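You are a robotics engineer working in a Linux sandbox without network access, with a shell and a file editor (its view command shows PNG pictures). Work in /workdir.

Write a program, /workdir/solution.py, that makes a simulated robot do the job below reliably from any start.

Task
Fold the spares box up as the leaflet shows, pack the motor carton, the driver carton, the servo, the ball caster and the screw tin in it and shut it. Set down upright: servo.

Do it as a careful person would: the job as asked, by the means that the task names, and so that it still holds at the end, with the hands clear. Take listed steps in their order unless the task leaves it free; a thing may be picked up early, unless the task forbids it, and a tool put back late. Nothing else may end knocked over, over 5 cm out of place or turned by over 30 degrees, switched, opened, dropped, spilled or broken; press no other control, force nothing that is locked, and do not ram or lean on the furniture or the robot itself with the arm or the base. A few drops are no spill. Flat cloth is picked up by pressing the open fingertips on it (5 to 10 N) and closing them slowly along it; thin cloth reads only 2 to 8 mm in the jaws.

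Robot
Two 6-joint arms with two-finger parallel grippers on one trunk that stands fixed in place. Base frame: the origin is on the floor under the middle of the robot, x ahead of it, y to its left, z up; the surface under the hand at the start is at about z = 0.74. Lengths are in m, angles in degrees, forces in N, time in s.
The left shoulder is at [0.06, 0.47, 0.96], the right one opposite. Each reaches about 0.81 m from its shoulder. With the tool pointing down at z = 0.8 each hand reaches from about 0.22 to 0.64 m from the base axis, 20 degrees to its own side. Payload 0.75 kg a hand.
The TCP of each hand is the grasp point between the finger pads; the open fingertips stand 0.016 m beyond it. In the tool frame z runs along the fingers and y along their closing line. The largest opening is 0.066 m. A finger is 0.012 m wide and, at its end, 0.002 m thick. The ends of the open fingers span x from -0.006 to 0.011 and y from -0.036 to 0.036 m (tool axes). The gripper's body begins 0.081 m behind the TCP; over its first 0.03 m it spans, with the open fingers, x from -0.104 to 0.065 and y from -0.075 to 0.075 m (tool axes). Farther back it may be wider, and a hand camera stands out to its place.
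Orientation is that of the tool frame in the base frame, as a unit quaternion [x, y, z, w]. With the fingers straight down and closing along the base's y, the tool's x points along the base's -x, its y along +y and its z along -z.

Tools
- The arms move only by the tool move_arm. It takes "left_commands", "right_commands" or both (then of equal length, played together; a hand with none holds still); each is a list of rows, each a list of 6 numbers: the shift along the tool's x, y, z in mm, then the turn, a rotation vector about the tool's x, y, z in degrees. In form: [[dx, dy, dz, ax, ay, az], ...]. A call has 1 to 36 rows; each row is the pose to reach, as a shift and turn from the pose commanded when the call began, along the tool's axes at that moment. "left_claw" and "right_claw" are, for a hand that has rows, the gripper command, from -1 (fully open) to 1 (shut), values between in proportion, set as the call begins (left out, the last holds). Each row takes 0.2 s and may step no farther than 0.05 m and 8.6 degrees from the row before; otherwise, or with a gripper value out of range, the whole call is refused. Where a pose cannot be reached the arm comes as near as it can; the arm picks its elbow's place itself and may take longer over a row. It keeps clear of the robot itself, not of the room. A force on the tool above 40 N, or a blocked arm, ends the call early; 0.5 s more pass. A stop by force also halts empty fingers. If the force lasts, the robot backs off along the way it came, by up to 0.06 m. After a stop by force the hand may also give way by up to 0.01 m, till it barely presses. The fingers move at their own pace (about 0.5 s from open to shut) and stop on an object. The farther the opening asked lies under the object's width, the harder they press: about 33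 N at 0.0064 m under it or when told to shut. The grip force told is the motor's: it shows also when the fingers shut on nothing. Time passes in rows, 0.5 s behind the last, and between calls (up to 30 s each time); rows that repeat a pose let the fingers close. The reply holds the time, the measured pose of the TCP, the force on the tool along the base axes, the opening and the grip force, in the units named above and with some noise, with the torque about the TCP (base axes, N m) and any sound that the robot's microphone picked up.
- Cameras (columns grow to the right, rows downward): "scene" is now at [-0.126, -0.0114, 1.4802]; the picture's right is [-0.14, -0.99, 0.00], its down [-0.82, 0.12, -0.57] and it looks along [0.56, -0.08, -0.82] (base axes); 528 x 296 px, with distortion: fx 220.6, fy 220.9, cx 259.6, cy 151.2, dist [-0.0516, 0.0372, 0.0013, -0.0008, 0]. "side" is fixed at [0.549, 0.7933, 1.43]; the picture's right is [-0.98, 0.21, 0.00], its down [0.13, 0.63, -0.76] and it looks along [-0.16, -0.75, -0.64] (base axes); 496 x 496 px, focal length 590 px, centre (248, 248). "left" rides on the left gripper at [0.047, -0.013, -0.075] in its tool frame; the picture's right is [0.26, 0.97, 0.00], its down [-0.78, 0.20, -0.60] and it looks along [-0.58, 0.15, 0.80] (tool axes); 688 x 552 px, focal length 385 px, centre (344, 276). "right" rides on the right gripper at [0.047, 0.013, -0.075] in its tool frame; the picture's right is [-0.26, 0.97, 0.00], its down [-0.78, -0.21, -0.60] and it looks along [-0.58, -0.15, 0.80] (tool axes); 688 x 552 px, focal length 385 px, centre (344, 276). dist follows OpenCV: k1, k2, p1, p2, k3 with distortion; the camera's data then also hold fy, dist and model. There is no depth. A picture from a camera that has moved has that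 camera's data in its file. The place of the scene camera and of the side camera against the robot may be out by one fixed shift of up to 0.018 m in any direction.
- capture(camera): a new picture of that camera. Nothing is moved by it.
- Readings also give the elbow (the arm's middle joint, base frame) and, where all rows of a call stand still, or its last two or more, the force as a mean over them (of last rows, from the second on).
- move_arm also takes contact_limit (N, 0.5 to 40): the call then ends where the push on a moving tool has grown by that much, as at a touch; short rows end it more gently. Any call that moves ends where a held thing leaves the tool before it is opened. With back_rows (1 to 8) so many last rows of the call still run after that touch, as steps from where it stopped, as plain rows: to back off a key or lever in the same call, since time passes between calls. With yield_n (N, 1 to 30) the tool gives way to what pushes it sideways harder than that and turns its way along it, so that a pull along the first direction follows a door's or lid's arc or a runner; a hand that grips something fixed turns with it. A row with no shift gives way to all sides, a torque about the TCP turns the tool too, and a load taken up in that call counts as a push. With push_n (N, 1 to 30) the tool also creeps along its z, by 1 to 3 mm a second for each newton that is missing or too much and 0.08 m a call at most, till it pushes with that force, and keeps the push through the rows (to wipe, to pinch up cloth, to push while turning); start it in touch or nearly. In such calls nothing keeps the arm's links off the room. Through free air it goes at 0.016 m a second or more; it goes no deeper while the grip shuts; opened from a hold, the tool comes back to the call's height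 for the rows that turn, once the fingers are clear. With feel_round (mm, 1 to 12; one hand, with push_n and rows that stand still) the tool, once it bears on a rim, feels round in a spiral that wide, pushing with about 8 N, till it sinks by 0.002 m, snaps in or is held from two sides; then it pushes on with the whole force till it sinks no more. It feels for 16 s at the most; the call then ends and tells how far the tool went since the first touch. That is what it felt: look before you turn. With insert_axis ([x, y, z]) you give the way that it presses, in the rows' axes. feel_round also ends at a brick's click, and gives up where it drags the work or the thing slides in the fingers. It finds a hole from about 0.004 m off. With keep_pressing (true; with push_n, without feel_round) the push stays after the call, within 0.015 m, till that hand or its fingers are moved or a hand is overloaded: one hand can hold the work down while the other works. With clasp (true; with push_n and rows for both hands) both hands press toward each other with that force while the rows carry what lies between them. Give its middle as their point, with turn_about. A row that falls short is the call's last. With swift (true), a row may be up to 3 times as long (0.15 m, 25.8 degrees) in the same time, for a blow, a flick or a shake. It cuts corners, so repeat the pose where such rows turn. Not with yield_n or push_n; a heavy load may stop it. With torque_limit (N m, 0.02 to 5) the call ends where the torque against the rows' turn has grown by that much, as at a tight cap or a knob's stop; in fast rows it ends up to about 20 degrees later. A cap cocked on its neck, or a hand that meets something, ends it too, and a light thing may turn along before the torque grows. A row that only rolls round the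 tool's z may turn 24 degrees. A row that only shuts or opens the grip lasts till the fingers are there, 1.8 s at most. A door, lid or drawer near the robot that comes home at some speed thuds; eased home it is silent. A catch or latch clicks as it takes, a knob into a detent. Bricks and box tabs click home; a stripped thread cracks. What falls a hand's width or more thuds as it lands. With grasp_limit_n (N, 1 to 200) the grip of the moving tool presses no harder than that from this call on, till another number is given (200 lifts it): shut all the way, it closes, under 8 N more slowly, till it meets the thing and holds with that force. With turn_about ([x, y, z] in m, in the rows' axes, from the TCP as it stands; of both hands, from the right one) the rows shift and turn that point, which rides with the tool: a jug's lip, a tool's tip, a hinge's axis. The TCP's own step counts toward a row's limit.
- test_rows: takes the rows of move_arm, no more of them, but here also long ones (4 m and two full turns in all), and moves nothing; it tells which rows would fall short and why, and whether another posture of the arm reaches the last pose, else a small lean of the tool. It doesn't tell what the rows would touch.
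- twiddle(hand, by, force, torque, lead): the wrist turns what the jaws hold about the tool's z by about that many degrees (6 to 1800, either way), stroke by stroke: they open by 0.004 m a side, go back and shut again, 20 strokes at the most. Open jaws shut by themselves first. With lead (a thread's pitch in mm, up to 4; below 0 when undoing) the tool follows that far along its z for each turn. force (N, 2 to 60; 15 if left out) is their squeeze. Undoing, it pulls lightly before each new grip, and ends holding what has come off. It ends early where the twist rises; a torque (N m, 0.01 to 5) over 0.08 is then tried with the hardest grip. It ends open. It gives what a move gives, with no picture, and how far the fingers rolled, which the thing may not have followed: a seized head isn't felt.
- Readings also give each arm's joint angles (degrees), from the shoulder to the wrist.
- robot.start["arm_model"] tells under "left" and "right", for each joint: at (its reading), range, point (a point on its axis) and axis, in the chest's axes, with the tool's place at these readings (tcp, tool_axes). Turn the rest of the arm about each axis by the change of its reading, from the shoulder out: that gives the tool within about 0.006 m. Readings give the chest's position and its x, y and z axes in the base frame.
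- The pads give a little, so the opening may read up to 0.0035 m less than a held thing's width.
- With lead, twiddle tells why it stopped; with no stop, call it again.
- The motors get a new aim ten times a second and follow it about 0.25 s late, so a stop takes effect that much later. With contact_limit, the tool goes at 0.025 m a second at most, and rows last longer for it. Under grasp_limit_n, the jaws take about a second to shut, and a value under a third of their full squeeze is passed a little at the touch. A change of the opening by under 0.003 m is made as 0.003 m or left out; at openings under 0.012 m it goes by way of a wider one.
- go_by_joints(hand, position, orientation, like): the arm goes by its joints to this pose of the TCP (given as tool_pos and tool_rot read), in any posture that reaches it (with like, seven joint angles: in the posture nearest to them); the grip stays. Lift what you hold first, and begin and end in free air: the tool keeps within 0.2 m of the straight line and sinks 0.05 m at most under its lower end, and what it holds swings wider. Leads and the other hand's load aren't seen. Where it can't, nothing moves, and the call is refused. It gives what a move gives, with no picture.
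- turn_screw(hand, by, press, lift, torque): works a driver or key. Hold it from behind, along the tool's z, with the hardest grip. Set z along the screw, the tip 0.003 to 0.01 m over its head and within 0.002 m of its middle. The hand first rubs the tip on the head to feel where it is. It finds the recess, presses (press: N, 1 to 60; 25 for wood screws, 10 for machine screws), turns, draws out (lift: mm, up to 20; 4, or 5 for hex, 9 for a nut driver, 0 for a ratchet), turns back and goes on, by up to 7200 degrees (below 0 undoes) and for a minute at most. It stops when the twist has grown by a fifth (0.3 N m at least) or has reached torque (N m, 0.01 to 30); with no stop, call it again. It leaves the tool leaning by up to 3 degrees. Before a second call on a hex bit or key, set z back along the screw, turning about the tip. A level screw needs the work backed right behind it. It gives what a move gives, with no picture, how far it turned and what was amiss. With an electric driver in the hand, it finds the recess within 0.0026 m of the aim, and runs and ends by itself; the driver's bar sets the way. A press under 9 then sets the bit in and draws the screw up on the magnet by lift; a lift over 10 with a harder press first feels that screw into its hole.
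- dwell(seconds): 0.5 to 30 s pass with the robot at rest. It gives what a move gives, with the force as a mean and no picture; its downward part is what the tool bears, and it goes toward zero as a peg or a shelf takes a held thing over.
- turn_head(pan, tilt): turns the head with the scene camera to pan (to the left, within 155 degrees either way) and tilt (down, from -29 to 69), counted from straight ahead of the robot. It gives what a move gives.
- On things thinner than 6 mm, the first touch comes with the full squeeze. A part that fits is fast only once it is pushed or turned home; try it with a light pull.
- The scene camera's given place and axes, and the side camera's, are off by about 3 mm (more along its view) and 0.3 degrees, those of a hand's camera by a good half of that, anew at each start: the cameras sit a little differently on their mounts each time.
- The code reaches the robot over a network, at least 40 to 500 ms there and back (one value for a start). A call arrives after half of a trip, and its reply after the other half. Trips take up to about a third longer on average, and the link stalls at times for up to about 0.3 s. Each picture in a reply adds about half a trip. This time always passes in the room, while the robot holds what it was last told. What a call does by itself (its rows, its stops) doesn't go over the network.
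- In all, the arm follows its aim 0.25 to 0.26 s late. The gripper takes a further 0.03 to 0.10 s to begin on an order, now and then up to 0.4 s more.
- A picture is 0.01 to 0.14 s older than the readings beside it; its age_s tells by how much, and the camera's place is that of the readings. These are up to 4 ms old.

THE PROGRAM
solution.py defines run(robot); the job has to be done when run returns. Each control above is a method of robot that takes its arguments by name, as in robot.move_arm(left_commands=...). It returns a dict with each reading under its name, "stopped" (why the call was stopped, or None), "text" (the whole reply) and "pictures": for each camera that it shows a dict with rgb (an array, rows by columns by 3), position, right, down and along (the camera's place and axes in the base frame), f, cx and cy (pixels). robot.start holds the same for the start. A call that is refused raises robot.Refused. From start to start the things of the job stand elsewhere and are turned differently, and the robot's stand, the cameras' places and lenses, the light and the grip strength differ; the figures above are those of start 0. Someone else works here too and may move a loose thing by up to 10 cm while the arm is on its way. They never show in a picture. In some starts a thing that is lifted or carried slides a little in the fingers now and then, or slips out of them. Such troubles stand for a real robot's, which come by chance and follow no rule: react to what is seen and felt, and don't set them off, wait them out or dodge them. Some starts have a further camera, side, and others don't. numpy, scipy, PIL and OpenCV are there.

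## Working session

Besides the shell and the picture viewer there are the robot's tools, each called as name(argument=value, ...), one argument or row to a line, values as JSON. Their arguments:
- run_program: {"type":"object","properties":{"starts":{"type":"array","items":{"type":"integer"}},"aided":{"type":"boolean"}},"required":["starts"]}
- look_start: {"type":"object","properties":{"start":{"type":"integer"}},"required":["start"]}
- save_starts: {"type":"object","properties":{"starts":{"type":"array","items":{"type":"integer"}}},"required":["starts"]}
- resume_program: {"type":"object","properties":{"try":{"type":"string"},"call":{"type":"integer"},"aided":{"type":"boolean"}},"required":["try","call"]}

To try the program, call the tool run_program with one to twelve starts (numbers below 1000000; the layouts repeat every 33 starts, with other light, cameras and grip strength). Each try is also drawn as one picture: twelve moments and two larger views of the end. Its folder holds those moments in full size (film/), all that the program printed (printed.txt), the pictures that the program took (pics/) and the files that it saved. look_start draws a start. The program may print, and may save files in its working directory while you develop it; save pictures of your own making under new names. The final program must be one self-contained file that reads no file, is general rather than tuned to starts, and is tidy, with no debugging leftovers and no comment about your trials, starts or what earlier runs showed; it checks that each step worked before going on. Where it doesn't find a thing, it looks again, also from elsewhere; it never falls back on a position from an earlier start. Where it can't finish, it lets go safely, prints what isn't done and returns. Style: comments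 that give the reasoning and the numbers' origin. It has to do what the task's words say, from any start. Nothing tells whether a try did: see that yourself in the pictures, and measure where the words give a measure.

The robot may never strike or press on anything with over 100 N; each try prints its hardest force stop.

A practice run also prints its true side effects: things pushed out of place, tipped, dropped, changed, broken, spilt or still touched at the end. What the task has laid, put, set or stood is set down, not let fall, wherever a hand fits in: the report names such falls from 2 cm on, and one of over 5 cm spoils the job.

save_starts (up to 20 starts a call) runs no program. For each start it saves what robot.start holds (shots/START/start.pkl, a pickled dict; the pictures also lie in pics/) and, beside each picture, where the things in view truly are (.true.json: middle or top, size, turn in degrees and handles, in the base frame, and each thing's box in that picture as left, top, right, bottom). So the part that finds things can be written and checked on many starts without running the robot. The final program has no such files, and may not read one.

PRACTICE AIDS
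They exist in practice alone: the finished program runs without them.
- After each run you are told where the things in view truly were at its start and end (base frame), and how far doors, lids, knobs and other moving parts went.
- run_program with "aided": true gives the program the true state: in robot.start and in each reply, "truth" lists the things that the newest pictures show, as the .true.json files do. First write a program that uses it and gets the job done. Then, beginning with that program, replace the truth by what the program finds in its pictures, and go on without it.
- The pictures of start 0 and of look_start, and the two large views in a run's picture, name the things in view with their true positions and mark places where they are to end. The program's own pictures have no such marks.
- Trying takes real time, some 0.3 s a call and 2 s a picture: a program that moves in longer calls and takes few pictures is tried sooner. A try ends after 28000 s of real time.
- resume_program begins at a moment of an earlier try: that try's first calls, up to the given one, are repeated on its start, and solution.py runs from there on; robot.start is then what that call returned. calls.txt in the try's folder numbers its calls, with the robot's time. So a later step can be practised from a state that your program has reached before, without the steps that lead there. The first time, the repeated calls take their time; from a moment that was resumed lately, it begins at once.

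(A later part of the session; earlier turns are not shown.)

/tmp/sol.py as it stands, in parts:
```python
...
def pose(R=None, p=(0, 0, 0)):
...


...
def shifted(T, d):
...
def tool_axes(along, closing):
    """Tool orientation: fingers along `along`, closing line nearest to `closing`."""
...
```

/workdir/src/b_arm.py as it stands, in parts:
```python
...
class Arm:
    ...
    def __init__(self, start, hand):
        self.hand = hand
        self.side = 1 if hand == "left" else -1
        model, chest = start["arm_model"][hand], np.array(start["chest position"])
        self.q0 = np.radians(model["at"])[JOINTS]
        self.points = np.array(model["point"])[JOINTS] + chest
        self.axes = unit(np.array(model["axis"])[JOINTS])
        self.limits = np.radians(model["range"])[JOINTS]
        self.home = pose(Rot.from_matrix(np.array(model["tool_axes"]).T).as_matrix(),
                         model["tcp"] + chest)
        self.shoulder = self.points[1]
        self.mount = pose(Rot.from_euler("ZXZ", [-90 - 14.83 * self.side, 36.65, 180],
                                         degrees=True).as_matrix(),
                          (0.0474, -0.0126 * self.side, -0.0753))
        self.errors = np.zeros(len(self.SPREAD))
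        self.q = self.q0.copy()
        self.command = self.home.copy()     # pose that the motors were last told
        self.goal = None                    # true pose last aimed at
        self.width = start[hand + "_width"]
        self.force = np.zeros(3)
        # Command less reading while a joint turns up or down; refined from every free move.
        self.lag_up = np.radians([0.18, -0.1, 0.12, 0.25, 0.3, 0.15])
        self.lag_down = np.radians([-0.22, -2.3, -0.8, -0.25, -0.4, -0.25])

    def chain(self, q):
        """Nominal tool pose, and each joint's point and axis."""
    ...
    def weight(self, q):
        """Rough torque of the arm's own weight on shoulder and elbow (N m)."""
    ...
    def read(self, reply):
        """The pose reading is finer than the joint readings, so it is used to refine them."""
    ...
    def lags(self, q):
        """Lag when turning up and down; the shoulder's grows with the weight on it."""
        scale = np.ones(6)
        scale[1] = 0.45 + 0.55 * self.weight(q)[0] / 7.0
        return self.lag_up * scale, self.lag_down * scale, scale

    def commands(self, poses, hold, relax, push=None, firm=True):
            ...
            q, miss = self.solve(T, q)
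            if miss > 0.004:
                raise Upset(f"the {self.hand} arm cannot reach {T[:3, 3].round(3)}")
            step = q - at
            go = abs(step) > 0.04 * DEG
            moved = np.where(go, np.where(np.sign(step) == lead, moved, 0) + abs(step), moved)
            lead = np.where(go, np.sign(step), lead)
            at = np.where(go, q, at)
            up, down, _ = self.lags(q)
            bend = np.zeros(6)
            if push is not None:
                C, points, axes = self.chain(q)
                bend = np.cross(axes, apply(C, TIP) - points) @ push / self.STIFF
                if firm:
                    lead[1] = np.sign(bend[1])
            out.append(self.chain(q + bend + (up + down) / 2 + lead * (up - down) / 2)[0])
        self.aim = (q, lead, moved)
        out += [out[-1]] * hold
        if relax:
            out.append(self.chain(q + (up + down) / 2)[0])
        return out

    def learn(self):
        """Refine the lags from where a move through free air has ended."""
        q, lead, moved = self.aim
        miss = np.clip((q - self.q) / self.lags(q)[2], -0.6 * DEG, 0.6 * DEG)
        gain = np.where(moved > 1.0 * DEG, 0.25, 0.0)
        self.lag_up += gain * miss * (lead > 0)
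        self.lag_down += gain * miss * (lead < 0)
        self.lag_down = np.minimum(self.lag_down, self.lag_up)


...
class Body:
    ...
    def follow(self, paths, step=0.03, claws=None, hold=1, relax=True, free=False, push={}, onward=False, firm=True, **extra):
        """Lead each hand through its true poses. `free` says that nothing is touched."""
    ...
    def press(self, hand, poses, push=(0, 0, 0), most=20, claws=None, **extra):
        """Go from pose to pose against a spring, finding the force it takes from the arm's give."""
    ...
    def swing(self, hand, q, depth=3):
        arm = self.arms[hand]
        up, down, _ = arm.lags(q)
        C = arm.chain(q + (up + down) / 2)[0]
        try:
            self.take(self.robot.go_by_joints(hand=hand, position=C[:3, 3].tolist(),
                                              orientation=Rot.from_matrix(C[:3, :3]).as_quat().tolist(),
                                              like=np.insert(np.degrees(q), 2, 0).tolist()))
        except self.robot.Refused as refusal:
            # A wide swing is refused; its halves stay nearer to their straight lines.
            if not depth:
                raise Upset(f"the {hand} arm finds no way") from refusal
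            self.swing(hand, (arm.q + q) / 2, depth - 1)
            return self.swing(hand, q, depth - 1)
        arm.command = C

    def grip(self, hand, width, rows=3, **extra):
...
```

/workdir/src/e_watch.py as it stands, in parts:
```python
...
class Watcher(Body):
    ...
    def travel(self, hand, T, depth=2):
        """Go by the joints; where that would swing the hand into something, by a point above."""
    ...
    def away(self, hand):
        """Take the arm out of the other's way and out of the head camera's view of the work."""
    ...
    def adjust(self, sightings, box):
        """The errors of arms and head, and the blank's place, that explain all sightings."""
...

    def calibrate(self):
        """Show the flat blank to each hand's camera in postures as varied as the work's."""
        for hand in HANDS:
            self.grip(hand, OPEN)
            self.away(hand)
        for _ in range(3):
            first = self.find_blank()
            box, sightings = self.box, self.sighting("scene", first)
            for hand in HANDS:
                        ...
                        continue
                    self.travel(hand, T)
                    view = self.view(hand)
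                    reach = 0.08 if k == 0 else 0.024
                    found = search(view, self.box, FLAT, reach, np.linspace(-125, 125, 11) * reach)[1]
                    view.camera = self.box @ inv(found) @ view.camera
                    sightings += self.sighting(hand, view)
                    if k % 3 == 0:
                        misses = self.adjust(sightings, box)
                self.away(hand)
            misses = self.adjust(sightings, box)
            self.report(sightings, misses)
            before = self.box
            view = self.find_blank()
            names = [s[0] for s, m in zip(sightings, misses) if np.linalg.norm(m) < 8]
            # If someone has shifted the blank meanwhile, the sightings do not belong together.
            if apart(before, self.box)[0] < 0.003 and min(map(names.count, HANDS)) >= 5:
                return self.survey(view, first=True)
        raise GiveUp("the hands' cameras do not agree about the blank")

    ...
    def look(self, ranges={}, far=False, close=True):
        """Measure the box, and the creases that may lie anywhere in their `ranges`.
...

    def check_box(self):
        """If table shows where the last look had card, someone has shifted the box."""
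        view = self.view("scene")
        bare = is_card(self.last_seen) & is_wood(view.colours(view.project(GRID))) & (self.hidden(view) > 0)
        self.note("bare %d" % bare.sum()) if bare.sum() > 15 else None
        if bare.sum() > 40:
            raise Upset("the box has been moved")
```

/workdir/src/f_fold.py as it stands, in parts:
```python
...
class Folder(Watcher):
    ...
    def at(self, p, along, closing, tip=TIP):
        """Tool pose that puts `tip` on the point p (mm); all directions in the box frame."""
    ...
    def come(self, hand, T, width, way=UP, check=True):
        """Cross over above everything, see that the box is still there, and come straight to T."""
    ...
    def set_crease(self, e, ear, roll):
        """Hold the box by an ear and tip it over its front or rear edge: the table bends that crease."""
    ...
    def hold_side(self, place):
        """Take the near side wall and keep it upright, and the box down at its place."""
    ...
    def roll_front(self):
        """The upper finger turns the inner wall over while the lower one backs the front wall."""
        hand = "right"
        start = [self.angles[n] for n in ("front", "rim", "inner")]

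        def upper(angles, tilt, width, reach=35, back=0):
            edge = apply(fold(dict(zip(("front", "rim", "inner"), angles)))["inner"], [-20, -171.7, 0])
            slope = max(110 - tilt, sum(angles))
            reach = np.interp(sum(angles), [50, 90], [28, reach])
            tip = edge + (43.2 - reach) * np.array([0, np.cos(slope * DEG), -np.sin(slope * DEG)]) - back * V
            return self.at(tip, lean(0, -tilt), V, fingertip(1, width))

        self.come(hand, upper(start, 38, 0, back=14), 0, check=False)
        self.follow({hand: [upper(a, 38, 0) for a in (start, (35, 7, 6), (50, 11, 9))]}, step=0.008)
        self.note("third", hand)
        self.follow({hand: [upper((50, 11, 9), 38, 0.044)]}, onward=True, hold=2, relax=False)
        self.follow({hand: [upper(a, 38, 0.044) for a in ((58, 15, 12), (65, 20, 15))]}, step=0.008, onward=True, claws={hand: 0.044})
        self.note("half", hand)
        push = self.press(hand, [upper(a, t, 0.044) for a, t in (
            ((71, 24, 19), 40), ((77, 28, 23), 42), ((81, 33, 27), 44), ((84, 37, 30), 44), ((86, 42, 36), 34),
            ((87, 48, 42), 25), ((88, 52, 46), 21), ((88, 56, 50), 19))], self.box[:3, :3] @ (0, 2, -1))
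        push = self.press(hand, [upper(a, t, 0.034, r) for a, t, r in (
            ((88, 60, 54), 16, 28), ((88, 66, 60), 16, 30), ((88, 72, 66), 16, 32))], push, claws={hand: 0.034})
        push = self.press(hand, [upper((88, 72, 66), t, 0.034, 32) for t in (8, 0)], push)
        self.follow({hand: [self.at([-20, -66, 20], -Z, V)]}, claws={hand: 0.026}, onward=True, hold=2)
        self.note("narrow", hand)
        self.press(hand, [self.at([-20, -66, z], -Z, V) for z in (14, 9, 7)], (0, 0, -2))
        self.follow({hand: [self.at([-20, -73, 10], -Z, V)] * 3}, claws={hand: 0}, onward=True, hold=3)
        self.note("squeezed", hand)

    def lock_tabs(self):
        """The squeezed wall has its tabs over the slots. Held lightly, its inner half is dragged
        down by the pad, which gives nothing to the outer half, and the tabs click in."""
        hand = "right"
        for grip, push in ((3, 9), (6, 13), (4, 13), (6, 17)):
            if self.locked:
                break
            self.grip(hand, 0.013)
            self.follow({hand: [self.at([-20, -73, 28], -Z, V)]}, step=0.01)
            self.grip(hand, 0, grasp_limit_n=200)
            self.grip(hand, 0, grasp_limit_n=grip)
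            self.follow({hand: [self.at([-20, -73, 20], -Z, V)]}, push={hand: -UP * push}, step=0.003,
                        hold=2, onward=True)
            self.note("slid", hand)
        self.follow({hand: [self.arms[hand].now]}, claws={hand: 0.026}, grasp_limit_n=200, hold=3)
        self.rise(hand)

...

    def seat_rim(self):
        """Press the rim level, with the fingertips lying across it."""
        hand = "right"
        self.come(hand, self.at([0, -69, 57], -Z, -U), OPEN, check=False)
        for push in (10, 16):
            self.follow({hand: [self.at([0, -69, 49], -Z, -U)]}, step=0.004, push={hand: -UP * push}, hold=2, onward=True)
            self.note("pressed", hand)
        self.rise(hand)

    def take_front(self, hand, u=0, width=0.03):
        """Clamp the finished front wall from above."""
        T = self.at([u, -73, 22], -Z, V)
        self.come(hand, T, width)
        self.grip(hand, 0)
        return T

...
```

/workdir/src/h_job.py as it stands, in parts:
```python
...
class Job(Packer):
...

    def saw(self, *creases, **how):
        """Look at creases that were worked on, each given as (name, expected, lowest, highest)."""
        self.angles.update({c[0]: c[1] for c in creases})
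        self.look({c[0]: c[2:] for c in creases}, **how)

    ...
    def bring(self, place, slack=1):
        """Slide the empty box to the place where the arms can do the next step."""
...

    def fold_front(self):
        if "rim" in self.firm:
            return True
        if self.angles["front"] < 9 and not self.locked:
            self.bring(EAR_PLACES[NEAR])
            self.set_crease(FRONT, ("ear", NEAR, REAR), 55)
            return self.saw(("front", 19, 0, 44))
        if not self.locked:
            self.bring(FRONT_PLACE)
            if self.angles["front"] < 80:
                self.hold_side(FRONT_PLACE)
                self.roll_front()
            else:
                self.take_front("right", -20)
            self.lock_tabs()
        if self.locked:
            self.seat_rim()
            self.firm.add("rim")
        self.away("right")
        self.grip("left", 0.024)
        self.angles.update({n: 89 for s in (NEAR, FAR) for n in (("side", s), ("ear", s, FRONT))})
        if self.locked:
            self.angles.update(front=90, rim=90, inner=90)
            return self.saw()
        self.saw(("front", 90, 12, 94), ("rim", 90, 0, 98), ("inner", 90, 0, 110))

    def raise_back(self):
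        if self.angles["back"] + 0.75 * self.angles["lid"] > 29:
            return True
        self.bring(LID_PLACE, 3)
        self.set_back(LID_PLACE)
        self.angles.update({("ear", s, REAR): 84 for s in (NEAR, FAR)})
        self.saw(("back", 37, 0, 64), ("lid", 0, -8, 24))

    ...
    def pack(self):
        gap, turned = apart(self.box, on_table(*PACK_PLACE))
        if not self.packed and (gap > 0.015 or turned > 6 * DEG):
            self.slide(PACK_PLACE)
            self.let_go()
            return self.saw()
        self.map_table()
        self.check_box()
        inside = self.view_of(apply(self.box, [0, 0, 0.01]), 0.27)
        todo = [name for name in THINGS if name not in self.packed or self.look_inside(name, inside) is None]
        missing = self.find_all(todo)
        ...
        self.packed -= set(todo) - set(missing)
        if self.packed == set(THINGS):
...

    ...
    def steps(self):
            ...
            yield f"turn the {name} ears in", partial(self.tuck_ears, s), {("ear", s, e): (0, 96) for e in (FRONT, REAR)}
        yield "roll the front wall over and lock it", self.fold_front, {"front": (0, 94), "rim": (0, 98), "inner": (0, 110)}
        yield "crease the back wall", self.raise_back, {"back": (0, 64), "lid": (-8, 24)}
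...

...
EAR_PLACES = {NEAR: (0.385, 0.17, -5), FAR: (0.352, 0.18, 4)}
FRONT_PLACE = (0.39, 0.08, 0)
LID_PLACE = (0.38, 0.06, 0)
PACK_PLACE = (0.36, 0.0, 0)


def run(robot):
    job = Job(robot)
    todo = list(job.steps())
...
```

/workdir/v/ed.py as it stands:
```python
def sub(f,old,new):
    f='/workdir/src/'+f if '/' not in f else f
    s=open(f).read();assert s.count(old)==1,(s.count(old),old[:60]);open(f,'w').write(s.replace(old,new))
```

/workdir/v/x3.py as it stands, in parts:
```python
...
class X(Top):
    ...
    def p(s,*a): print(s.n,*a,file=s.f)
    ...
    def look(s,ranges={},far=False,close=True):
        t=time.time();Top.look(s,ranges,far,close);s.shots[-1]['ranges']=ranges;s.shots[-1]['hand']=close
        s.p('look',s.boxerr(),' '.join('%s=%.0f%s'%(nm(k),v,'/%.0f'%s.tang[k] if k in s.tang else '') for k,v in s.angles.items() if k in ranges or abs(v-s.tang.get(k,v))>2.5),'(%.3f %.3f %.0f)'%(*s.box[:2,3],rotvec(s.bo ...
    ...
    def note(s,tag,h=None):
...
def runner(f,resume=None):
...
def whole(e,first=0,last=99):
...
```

run_program(
  starts=[122],
)

```text
start 122: the program ran to its end; ended at 52 s after 38 calls; force stops 0; side effects: none; picture: runs/060_start122/film.png
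truly, at the start (base frame, m): spares box middle [0.367, 0.147, 0.741], turned -21.0 degrees; motor carton middle [0.544, -0.049, 0.755], turned 67.0 degrees; spares box inside top [0.368, 0.149, 0.743], turned -21.0 degrees; driver carton middle [0.455, -0.099, 0.749], turned -26.0 degrees; servo middle [0.589, -0.124, 0.755], turned 180.0 degrees; ball caster middle [0.281, -0.136, 0.751], turned 13.0 degrees; screw tin middle [0.291, -0.067, 0.75], turned 19.0 degrees; red lead middle [0.405, -0.232, 0.743]; orange lead middle [0.405, -0.277, 0.743]; red plug middle [0.529, -0.23, 0.746], turned -90.0 degrees; yellow lead middle [0.405, -0.322, 0.743]; orange plug middle [0.529, -0.275, 0.746], turned -90.0 degrees; red plug middle [0.281, -0.23, 0.746], turned -90.0 degrees; orange plug middle [0.281, -0.275, 0.746], turned -90.0 degrees; yellow plug middle [0.529, -0.32, 0.746], turned -90.0 degrees; green lead middle [0.405, -0.367, 0.743]
truly, at the end (base frame, m): spares box middle [0.367, 0.147, 0.741], turned -21.0 degrees; motor carton middle [0.544, -0.049, 0.755], turned 67.0 degrees; spares box inside top [0.368, 0.149, 0.743], turned -21.0 degrees; driver carton middle [0.455, -0.099, 0.749], turned -26.0 degrees; servo middle [0.589, -0.124, 0.755], turned 180.0 degrees; ball caster middle [0.281, -0.136, 0.751], turned 13.0 degrees; screw tin middle [0.291, -0.067, 0.75], turned 19.0 degrees; red plug middle [0.529, -0.23, 0.746], turned -90.0 degrees; orange plug middle [0.529, -0.275, 0.746], turned -90.0 degrees; yellow plug middle [0.529, -0.32, 0.746], turned -90.0 degrees; green plug middle [0.529, -0.365, 0.746], turned -90.0 degrees; red lead middle [0.405, -0.232, 0.743]; orange lead middle [0.405, -0.277, 0.743]; spares box right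 front ear middle [0.437, 0.011, 0.741], turned to -0.0 degrees (shut 90.0, open 0.0); yellow lead middle [0.405, -0.322, 0.743]; green lead middle [0.405, -0.367, 0.743]
truly, parts that move: spares box left lid wing turns from 90 (shut) to 0 (open) degrees: 0 at the start, 0 to 0 on the way, 0 at the end; spares box lid flap turns from 90 (shut) to 0 (open) degrees: 0 at the start, 0 to 0 on the way, 0 at the end; spares box lid turns from 90 (shut) to 0 (open) degrees: 0 at the start, 0 to 0 on the way, 0 at the end; spares box left back ear turns from 90 (shut) to 0 (open) degrees: 0 at the start, 0 to 0 on the way, 0 at the end; spares box right front ear turns from 90 (shut) to 0 (open) degrees: -0 at the start, -0 to -0 on the way, -0 at the end
```

```bash
cd /workdir; cat runs/060_start122/log.txt | cut -c1-120
```

```text
3 jump dz4.8
4 d25 w5.2 q1 15 step [4.05 1.09] miss [0.26 0.01] lag [0.18 0.13] dz1.7
5 grip dz0.2
6 d35 w5.4 q1 20 step [5.08 1.33] miss [ 0.31 -0.17] lag [ 0.23 -0.05] dz1.4
7 again w5.4 q1 20 step [ 0.31 -0.16] miss [0.12 0.01] lag [ 0.03 -0.79] dz0.8
8 again w5.4 q1 20 step [0.12 0.01] miss [0.01 0.09] lag [-0.08 -0.25] dz0.4
9 u5 w5.3 q1 19 step [-0.71 -0.04] miss [-0.22 -0.05] lag [-2.21 -0.39] dz-1.5
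10 d5 w5.4 q1 20 step [0.5  0.09] miss [0.11 0.06] lag [0.02 0.18] dz0.9
11 u40 w5.2 q1 14 step [-5.32 -1.5 ] miss [-0.11 -0.05] lag [-2.08 -0.85] dz-0.9
12 jump dz4.8
13 d25 w7.2 q1 34 step [3.27 0.53] miss [ 0.22 -0.47] lag [ 0.12 -0.35] dz-0.3
14 grip dz0.3
15 d35 w7.3 q1 37 step [3.69 0.91] miss [-0.04 -0.24] lag [-0.14 -0.12] dz-1.4
16 again w7.3 q1 37 step [-0.04 -0.24] miss [-0.01  0.09] lag [-2.36 -0.71] dz0.3
17 again w7.3 q1 37 step [-0.01  0.09] miss [0.   0.02] lag [-1.22  0.14] dz0.1
18 u5 w7.2 q1 37 step [-0.53 -0.11] miss [-0.3   0.02] lag [-2.64 -0.78] dz-2.4
19 d5 w7.3 q1 37 step [0.23 0.15] miss [-0.09 -0.1 ] lag [-0.19  0.02] dz-1.2
20 u40 w7.2 q1 33 step [-4.02 -1.66] miss [-0.31 -0.13] lag [-2.64 -0.93] dz-3.2
21 jump dz6.7
22 d25 w8.7 q1 53 step [2.21 1.88] miss [ 0.01 -0.27] lag [-0.1  -0.15] dz-1.3
23 grip dz0.5
24 d35 w8.7 q1 56 step [2.49 1.85] miss [-0.13 -0.2 ] lag [-0.24 -0.08] dz-2.3
25 again w8.7 q1 56 step [-0.13 -0.2 ] miss [-0.09  0.26] lag [-2.7  -0.54] dz0.4
26 again w8.7 q1 56 step [-0.09  0.25] miss [-0.08 -0.09] lag [-2.69  0.03] dz-1.2
27 u5 w8.7 q1 55 step [-0.48 -0.3 ] miss [-0.47  0.14] lag [-3.07 -0.66] dz-4.0
28 d5 w8.7 q1 56 step [-0.08  0.35] miss [-0.06 -0.08] lag [-2.66  0.04] dz-1.0
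29 u40 w8.6 q1 53 step [-2.82 -2.54] miss [-0.58  0.13] lag [-3.18 -0.67] dz-5.1
30 jump dz0.1
31 d25 w9.0 q1 55 step [1.88 1.34] miss [-0.03 -0.35] lag [-0.15 -0.23] dz-2.2
32 grip dz0.1
33 d35 w9.0 q1 58 step [2.47 1.61] miss [-0.24 -0.  ] lag [-0.36  0.12] dz-2.5
34 again w9.0 q1 58 step [-0.24 -0.  ] miss [-0.23 -0.07] lag [-2.89 -0.41] dz-2.8
35 again w9.0 q1 58 step [-0.23 -0.07] miss [-0.19 -0.16] lag [-2.85 -0.96] dz-3.0
36 u5 w9.0 q1 57 step [-0.59 -0.35] miss [-0.45  0.29] lag [-3.1  -0.51] dz-3.3
37 d5 w9.0 q1 58 step [-0.04  0.47] miss [-0.02 -0.38] lag [-2.68 -0.26] dz-2.1
38 u40 w8.9 q1 55 step [-2.85 -2.64] miss [-0.53 -0.21] lag [-3.18 -1.01] dz-6.9
38 END t30 cpu1
```

```bash
cd /workdir/v; python - <<'EOF'
from ed import sub
# friction model
sub('b_arm.py','''        self.lag_up = np.radians([0.18, -0.1, 0.12, 0.25, 0.3, 0.15])
        self.lag_down = np.radians([-0.22, -2.3, -0.8, -0.25, -0.4, -0.25])''','''        self.lag_up = np.radians([0.18, -0.12, 0.06, 0.35, 0.3, 0.15])
        self.lag_down = np.radians([-0.22, -2.45, -0.8, -0.25, -0.35, -0.3])''')
sub('b_arm.py','''        """Lag when turning up and down; the shoulder's grows with the weight on it."""
        scale = np.ones(6)
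        scale[1] = 0.45 + 0.55 * self.weight(q)[0] / 7.0
        return self.lag_up * scale, self.lag_down * scale, scale
''','''        """Middle and half width of the band of lags in which the joints stick.

        The shoulder sags with the weight on it, and half of its friction grows likewise.
        """
        load = np.ones(6)
        load[1] = self.weight(q)[0] / 7.0
        return (self.lag_up + self.lag_down) / 2 * load, (self.lag_up - self.lag_down) / 4 * (1 + load)
''')
sub('b_arm.py','''            up, down, _ = self.lags(q)
            bend''','''            sag, band = self.lags(q)
            bend''')
sub('b_arm.py','''q + bend + (up + down) / 2 + lead * (up - down) / 2)''','''q + bend + sag + lead * band)''')
sub('b_arm.py','''            out.append(self.chain(q + (up + down) / 2)[0])''','''            out.append(self.chain(q + sag)[0])''')
sub('b_arm.py','''np.clip((q - self.q) / self.lags(q)[2], ''','''np.clip(q - self.q, ''')
sub('b_arm.py','''        up, down, _ = arm.lags(q)
        C = arm.chain(q + (up + down) / 2)[0]
''','''        C = arm.chain(q + arm.lags(q)[0])[0]
''')
sub('e_watch.py','''                        misses = self.adjust(sightings, box)
                self.away(hand)
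''','''                        misses = self.adjust(sightings, box)
                self.feel_friction(hand)
                self.away(hand)
''')
sub('e_watch.py','''    def calibrate(self):''','''    def feel_friction(self, hand):
        """Up and down through free air over the place of work, to learn the joints' lags."""
        T = pose(tool_axes(-UP, V), (0.4, 0.05 * self.arms[hand].side, TABLE + 0.07))
        self.travel(hand, T)
        for height in (0.04, 0) * 4:
            self.follow({hand: [shifted(T, UP * height)]}, free=True)

    def calibrate(self):''')
# check_box
sub('e_watch.py','''    def check_box(self):
        """If table shows where the last look had card, someone has shifted the box."""''','''    def check_box(self, most=40):
        """If many cells show table where the last look had card, someone has shifted the box."""''')
sub('e_watch.py','bare.sum() > 40','bare.sum() > most')
sub('h_job.py','''        self.check_box()
        inside''','''        self.check_box(250)     # the shadows of what is packed look brown, too
        inside''')
# seat_rim out, squeeze
s=open('/workdir/src/f_fold.py').read()
a=s.index('    def seat_rim(self):');b=s.index('    def take_front(')
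s=s[:a]+s[b:]
a=s.index('        self.come(hand, upper(start, 38, 0, back=14)');b=s.index('    def lock_tabs(')
s=s[:a]+'''        def ahead(*stages):
            """A wall that has sprung back from an earlier try is past the first stages."""
            return [upper(*stage) for stage in stages if sum(stage[0]) > sum(start) + 4]

        if sum(start) < 66:
            self.come(hand, upper(start, 38, 0, back=14), 0, check=False)
            self.follow({hand: [upper(start, 38, 0), *ahead(((35, 7, 6), 38, 0)), upper((50, 11, 9), 38, 0)]}, step=0.008)
            self.note("third", hand)
            self.follow({hand: [upper((50, 11, 9), 38, 0.044)]}, onward=True, hold=2, relax=False)
            self.follow({hand: ahead(((58, 15, 12), 38, 0.044), ((65, 20, 15), 38, 0.044))},
                        step=0.008, onward=True, claws={hand: 0.044})
        else:
            self.come(hand, upper(start, 38, 0.044, back=14), 0.044, check=False)
            self.follow({hand: [upper(start, 38, 0.044)]}, step=0.008)
        self.note("half", hand)
        push = self.press(hand, ahead(*[(a, t, 0.044) for a, t in (
            ((71, 24, 19), 40), ((77, 28, 23), 42), ((81, 33, 27), 44), ((84, 37, 30), 44), ((86, 42, 36), 34),
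            ((87, 48, 42), 25), ((88, 52, 46), 21), ((88, 56, 50), 19))]), self.box[:3, :3] @ (0, 2, -1))
        push = self.press(hand, [upper(a, t, 0.034, r) for a, t, r in (
            ((88, 60, 54), 16, 28), ((88, 66, 60), 16, 30), ((88, 72, 66), 16, 32))], push, claws={hand: 0.034})
        self.press(hand, [upper((88, 72, 66), t, 0.034, 32) for t in (8, 0)], push)

    def squeeze_front(self):
        """Reach down past the inner wall's edge, where the lever is longest, and shut the jaws."""
        hand, arm = "right", self.arms["right"]
        for pull in (0, 6, 12):
            self.press(hand, [self.at([-20, -63, z], -Z, V) for z in (18, 12, 7, 5)], (0, 0, -3), claws={hand: 0.033})
            self.note("narrow", hand)
            self.follow({hand: [self.at([-20, -73, 5], -Z, V)] * 3}, claws={hand: 0}, onward=True, hold=3, firm=False,
                        push={hand: self.box[:3, :3] @ (0, -pull, -3)})
            self.note("squeezed", hand)
            if arm.width < 0.0115:      # three layers of card
                return

'''+s[b:]
open('/workdir/src/f_fold.py','w').write(s)
s=open('/workdir/src/h_job.py').read()
a=s.index('    def fold_front(self):');b=s.index('    def raise_back(')
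s=s[:a]+'''    def fold_front(self):
        if self.locked:
            return True
        if self.angles["front"] < 9:
            self.bring(EAR_PLACES[NEAR])
            self.set_crease(FRONT, ("ear", NEAR, REAR), 60)
            return self.saw(("front", 19, 0, 44))
        self.bring(FRONT_PLACE)
        if self.angles["front"] < 80:
            self.hold_side(FRONT_PLACE)
            self.roll_front()
            self.angles.update(SPRUNG)
            self.squeeze_front()
        else:
            self.take_front("right", -20)
        self.lock_tabs()
        self.away("right")
        self.grip("left", 0.024)
        self.look(FRONT_RANGES)

'''+s[b:]
open('/workdir/src/h_job.py','w').write(s)
sub('h_job.py','''self.fold_front, {"front": (0, 94), "rim": (0, 98), "inner": (0, 110)}''','''self.fold_front, FRONT_RANGES''')
sub('h_job.py','''PACK_PLACE = (0.36, 0.0, 0)
''','''PACK_PLACE = (0.36, 0.0, 0)
FRONT_RANGES = {"front": (0, 94), "rim": (0, 98), "inner": (0, 110)}
SPRUNG = {"front": 40, "rim": 56, "inner": 48}      # a rolled front wall that was let go unlocked
TRAY = {"front": 90, "rim": 82, "inner": 97, **{n: 89 for s in (NEAR, FAR) for n in (("side", s), ("ear", s, FRONT))}}
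''')
sub('h_job.py','''    def saw(self, *creases, **how):''','''    def look(self, ranges={}, **how):
        if self.locked:
            self.angles.update(TRAY)
        super().look({n: r for n, r in ranges.items() if not (self.locked and n in TRAY)}, **how)

    def saw(self, *creases, **how):''')
sub('/workdir/v/x3.py','Top.look(s,ranges,far,close)','Top.look(s,ranges,far=far,close=close)')
EOF
cat > ../solution.py <<'EOF'
import sys; sys.path.insert(0,'/workdir/v')
from x3 import *
def job(e):
    e.p('grip',[e.reply.get(h+'_grip_force') for h in HANDS])
    whole(e,4,4)
run=runner(job,resume=('059_start116',366))
EOF
```

```text
(no output)
```

resume_program(
  try="059_start116",
  call=366,
  aided=true,
)

```text
start 116: the program ran to its end; ended at 833 s after 87 calls; force stops 0; side effects: none; picture: runs/061_start116/film.png
truly, at the start (base frame, m): spares box middle [0.392, 0.031, 0.741], turned -25.0 degrees; motor carton middle [0.637, -0.259, 0.755], turned -148.0 degrees; spares box inside top [0.393, 0.033, 0.743], turned -25.0 degrees; driver carton middle [0.546, -0.162, 0.749], turned -147.0 degrees; servo middle [0.298, -0.144, 0.755], turned 78.0 degrees; ball caster middle [0.29, -0.229, 0.751], turned 145.0 degrees; screw tin middle [0.372, -0.251, 0.75], turned -174.0 degrees; spares box left front ear middle [0.246, -0.014, 0.741], turned to -0.0 degrees (shut 90.0, open 0.0); spares box left side middle [0.288, 0.079, 0.741], turned to 0.0 degrees (shut 90.0, open 0.0); red lead middle [0.455, -0.332, 0.743]; red plug middle [0.331, -0.33, 0.746], turned -90.0 degrees; spares box front wall middle [0.351, -0.059, 0.741], turned to -0.0 degrees (shut 90.0, open 0.0); spares box wall top middle [0.34, -0.082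, 0.741], turned to -0.0 degrees (shut 90.0, open 0.0); orange lead middle [0.455, -0.377, 0.743]; orange plug middle [0.331, -0.375, 0.746], turned -90.0 degrees; spares box inner wall middle [0.329, -0.106, 0.741], turned to 0.0 degrees (shut 90.0, open 0.0)
truly, at the end (base frame, m): spares box middle [0.396, 0.077, 0.742], turned 0.0 degrees; motor carton middle [0.637, -0.259, 0.755], turned -148.0 degrees; spares box inside top [0.396, 0.079, 0.743], turned 0.0 degrees; driver carton middle [0.546, -0.162, 0.749], turned -147.0 degrees; servo middle [0.298, -0.144, 0.755], turned 78.0 degrees; ball caster middle [0.29, -0.229, 0.751], turned 145.0 degrees; screw tin middle [0.372, -0.251, 0.75], turned -174.0 degrees; green plug middle [0.331, -0.465, 0.746], turned -90.0 degrees; yellow plug middle [0.331, -0.42, 0.746], turned -90.0 degrees; orange plug middle [0.331, -0.375, 0.746], turned -90.0 degrees; green lead middle [0.455, -0.467, 0.743]; yellow lead middle [0.455, -0.422, 0.743]; spares box lid flap middle [0.395, 0.36, 0.742], turned to 0.0 degrees (shut 90.0, open 0.0); red plug middle [0.331, -0.33, 0.746], turned -90.0 degrees; orange lead middle [0.455, -0.377, 0.743]; red lead middle [0.455, -0.332, 0.743]
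truly, parts that move: spares box left front ear turns from 90 (shut) to 0 (open) degrees: -0 at the start, -1.3 to 141 on the way, 89.6 at the end; spares box left side turns from 90 (shut) to 0 (open) degrees: 0 at the start, -0.1 to 130.5 on the way, 88.7 at the end; spares box front wall turns from 90 (shut) to 0 (open) degrees: -0 at the start, -0.3 to 91.2 on the way, 89.4 at the end; spares box wall top turns from 90 (shut) to 0 (open) degrees: -0 at the start, -0.2 to 97.3 on the way, 80.7 at the end; spares box inner wall turns from 90 (shut) to 0 (open) degrees: 0 at the start, 0 to 109.5 on the way, 98.3 at the end; spares box right front ear turns from 90 (shut) to 0 (open) degrees: -0 at the start, -0.9 to 139.8 on the way, 89.8 at the end; spares box left back ear turns from 90 (shut) to 0 (open) degrees: 0 at the start, 0 to 141.9 on the way, 84.3 at the end; spares box back wall turns from 90 (shut) to 0 (open) degrees: -0 at the start, -2.2 to 1.7 on the way, -0.1 at the end
```

```bash
cd /workdir; d=$(ls -d runs/061*); grep -v "find\|inspect" $d/log.txt | cut -c1-150 | tail -42
```

```text
366 grip [0.1, 15.6]
375 tipped (0.386 0.116 -1 t48) tip[-55, -26, 145] F[1, -2, 1] w4.0 nFE=80 nS=85 front=32 nBE=94 back=-1
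382 look err(0.7 -0.0 -0.7) front=17/16 nBE=80/85 (0.388 0.170 -3)
397 look err(-0.1 -0.5 -0.4) nBE=80/84 (0.390 0.080 0)
408 third (0.394 0.078 0 t1) tip[-18, -126, 67] F[-2, -3, -3] w0.0 nFE=86 nS=89 front=49 rim=9 inner=8 nBE=84 back=0
410 half (0.394 0.078 0) tip[-19, -112, 69] F[4, 2, -1] w43.9 nFE=88 front=73 rim=7 inner=6 fFE=84
411   press [-0.  1. -0.] [ 0.  0. -1.] (0.394 0.078 0) tip[-20, -94, 69] F[-8, -10, 6] w44.2 nFE=89 front=85 fFE=88 fS=75
412   press [-0.  1. -0.] [ 0. -0.  0.] (0.394 0.078 0) tip[-20, -81, 66] F[-8, -12, 7] w44.2 front=91 rim=11 inner=9 fFE=92
413   press [-0.  2. -1.] [ 0. -0.  1.] (0.394 0.078 0) tip[-20, -71, 61] F[-8, -12, 6] w44.2 nFE=96 rim=24 inner=13 fFE=95
414   press [-0.  2. -1.] [ 0. -0.  0.] (0.394 0.078 0) tip[-20, -64, 55] F[-8, -13, 7] w44.2 nFE=101 rim=36 fFE=99 fS=76
415   press [ 0.  3. -2.] [ 0. -0.  1.] (0.394 0.078 0) tip[-20, -60, 51] F[-10, -15, 6] w43.9 nFE=103 rim=49 fFE=102 fS=79
416   press [ 0.  3. -3.] [0. 0. 2.] (0.394 0.078 0) tip[-20, -58, 48] F[-9, -15, 5] w43.9 nFE=104 rim=61 fFE=105 fS=82
417   press [ 1.  3. -3.] [0. 1. 2.] (0.394 0.078 0) tip[-20, -57, 43] F[-9, -16, 6] w44.2 rim=71 fFE=106 fS=85
418   press [ 0.  3. -4.] [0. 1. 2.] (0.394 0.078 0) tip[-20, -57, 39] F[-10, -16, 6] w44.2 rim=78 fS=88
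419   press [-0.  2. -4.] [0. 4. 2.] (0.394 0.078 0) tip[-20, -58, 38] F[-1, -6, 6] w37.0 nFE=102 rim=82 fFE=105 fS=89
420   press [ 1.  3. -7.] [1. 4. 9.] (0.394 0.078 0) tip[-19, -58, 38] F[2, 0, 16] w37.0 
421   press [  1.   4. -12.] [ 1.  5. 11.] (0.394 0.078 0) tip[-19, -59, 34] F[0, 1, 19] w36.3 nFE=101 rim=76 inner=30 fFE=103 fS=90
422   press [ 0.  2. -8.] [-2. -0. -8.] (0.394 0.078 0) tip[-22, -65, 16] F[-8, -12, 7] w34.7 nFE=90 nS=90 rim=97 inner=44 fFE=91
423   press [ 0.  1. -5.] [-3.  0. -7.] (0.394 0.076 0) tip[-23, -65, 20] F[-11, -15, 5] w34.7 inner=42 fFE=90
424   press [-0. -1. -2.] [-1.  2. -1.] (0.394 0.076 0) tip[-21, -61, 17] F[-2, -5, 9] w35.0 nFE=90 front=90 inner=40
425 # stopped in row 1 (right hand): the held thing left the tool; the commanded pose is now the measured one
426   press [-0. -1. -1.] [-0. -2. -4.] (0.394 0.077 0) tip[-20, -65, 8] F[5, 8, -1] w33.7 inner=53
427   press [-0. -1. -2.] [0. 1. 2.] (0.394 0.076 0) tip[-20, -62, 9] F[7, 9, 0] w33.7 front=88 rim=96 inner=50
428   press [ 0.  0. -4.] [1. 1. 5.] (0.395 0.076 0 t1) tip[-19, -62, 10] F[-3, -2, 2] w33.7 
428 narrow (0.395 0.076 0 t1) tip[-19, -62, 10] F[-3, -2, 2] w33.7 
429 squeezed (0.395 0.075 0 t1) tip[-19, -69, 11] F[14, 25, -8] w20.8 rim=89 inner=73
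430   press [ 1.  1. -6.] [ 2. -0.  7.] (0.395 0.076 0 t1) tip[-18, -63, 25] F[-13, -23, 1] w34.0 front=87 rim=83 inner=53 fS=88
431   press [  0.   2. -10.] [5. 2. 9.] (0.396 0.078 0) tip[-15, -61, 21] F[-9, -18, 4] w34.0 nFE=91 nS=88 front=89 fFE=91
432   press [  0.   2. -11.] [1. 1. 3.] (0.396 0.078 1) tip[-19, -62, 10] F[4, 2, 7] w32.0 nFE=90 rim=90 inner=58 fFE=90
433   press [  0.   1. -11.] [-0.  1.  0.] (0.396 0.078 0) tip[-20, -62, 5] F[5, 5, 5] w32.0 rim=88 inner=60
433 narrow (0.396 0.078 0) tip[-20, -62, 5] F[5, 5, 5] w32.0 
434 squeezed (0.396 0.074 0 t2) tip[-20, -76, 8] F[11, 26, -7] w8.3 front=90 rim=71 inner=110 back=1
439 # heard: click, click
439 slid (0.396 0.077 0 t1) tip[-18, -74, 26] F[3, 1, 9] w10.2 rim=81 inner=98 back=-1
448 look err(1.2 -2.8 -0.4) front=90/89 rim=82/81 inner=97/98 nBE=80/84 (0.393 0.078 0)
448 MARK 4 roll the front wall over and lock it t115
451 things screw[-24,-328,10] ball [-106,-306,11] motor[241,-336,15] drive[150,-239,9] servo[-98,-221,15]
453 end (0.396 0.077 0) 
453 {'nFE': 90, 'nS': 89, 'front': 89, 'rim': 81, 'inner': 98, 'fFE': 90, 'nBE': 84, 'back': 0, 'nW': 1, 'lid': 0, 'flap': 0, 'fBE': 80, 'fW': 0, 'fS'
453 END t120 cpu8
```

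```bash
cd /workdir; ls; wc -l src/*.py; cat v/build.py; cat v/harness.py | head -120
```

```text
pics
runs
shots
solution.py
src
start0
v
    86 src/a_head.py
   308 src/b_arm.py
    55 src/c_box.py
   201 src/d_see.py
   332 src/e_watch.py
   433 src/f_fold.py
   346 src/g_items.py
   277 src/h_job.py
  2038 total
"""concatenate src into one file without the logging lines"""
import glob,re,sys,ast
s=''.join(open(f).read() for f in sorted(glob.glob('/workdir/src/[a-z]_*.py')))
s=re.sub(r'(?m)^ *self\.(note|cap|report)\(.*\n','',s)
ast.parse(s)
open(sys.argv[1] if len(sys.argv)>1 else '/workdir/solution.py','w').write(s)
print(len(s.splitlines()),'lines;',sum(len(l)>120 for l in s.splitlines()),'over 120')
import sys; sys.path.insert(0,'/workdir/v')
from x3 import *
run=runner(whole)
```

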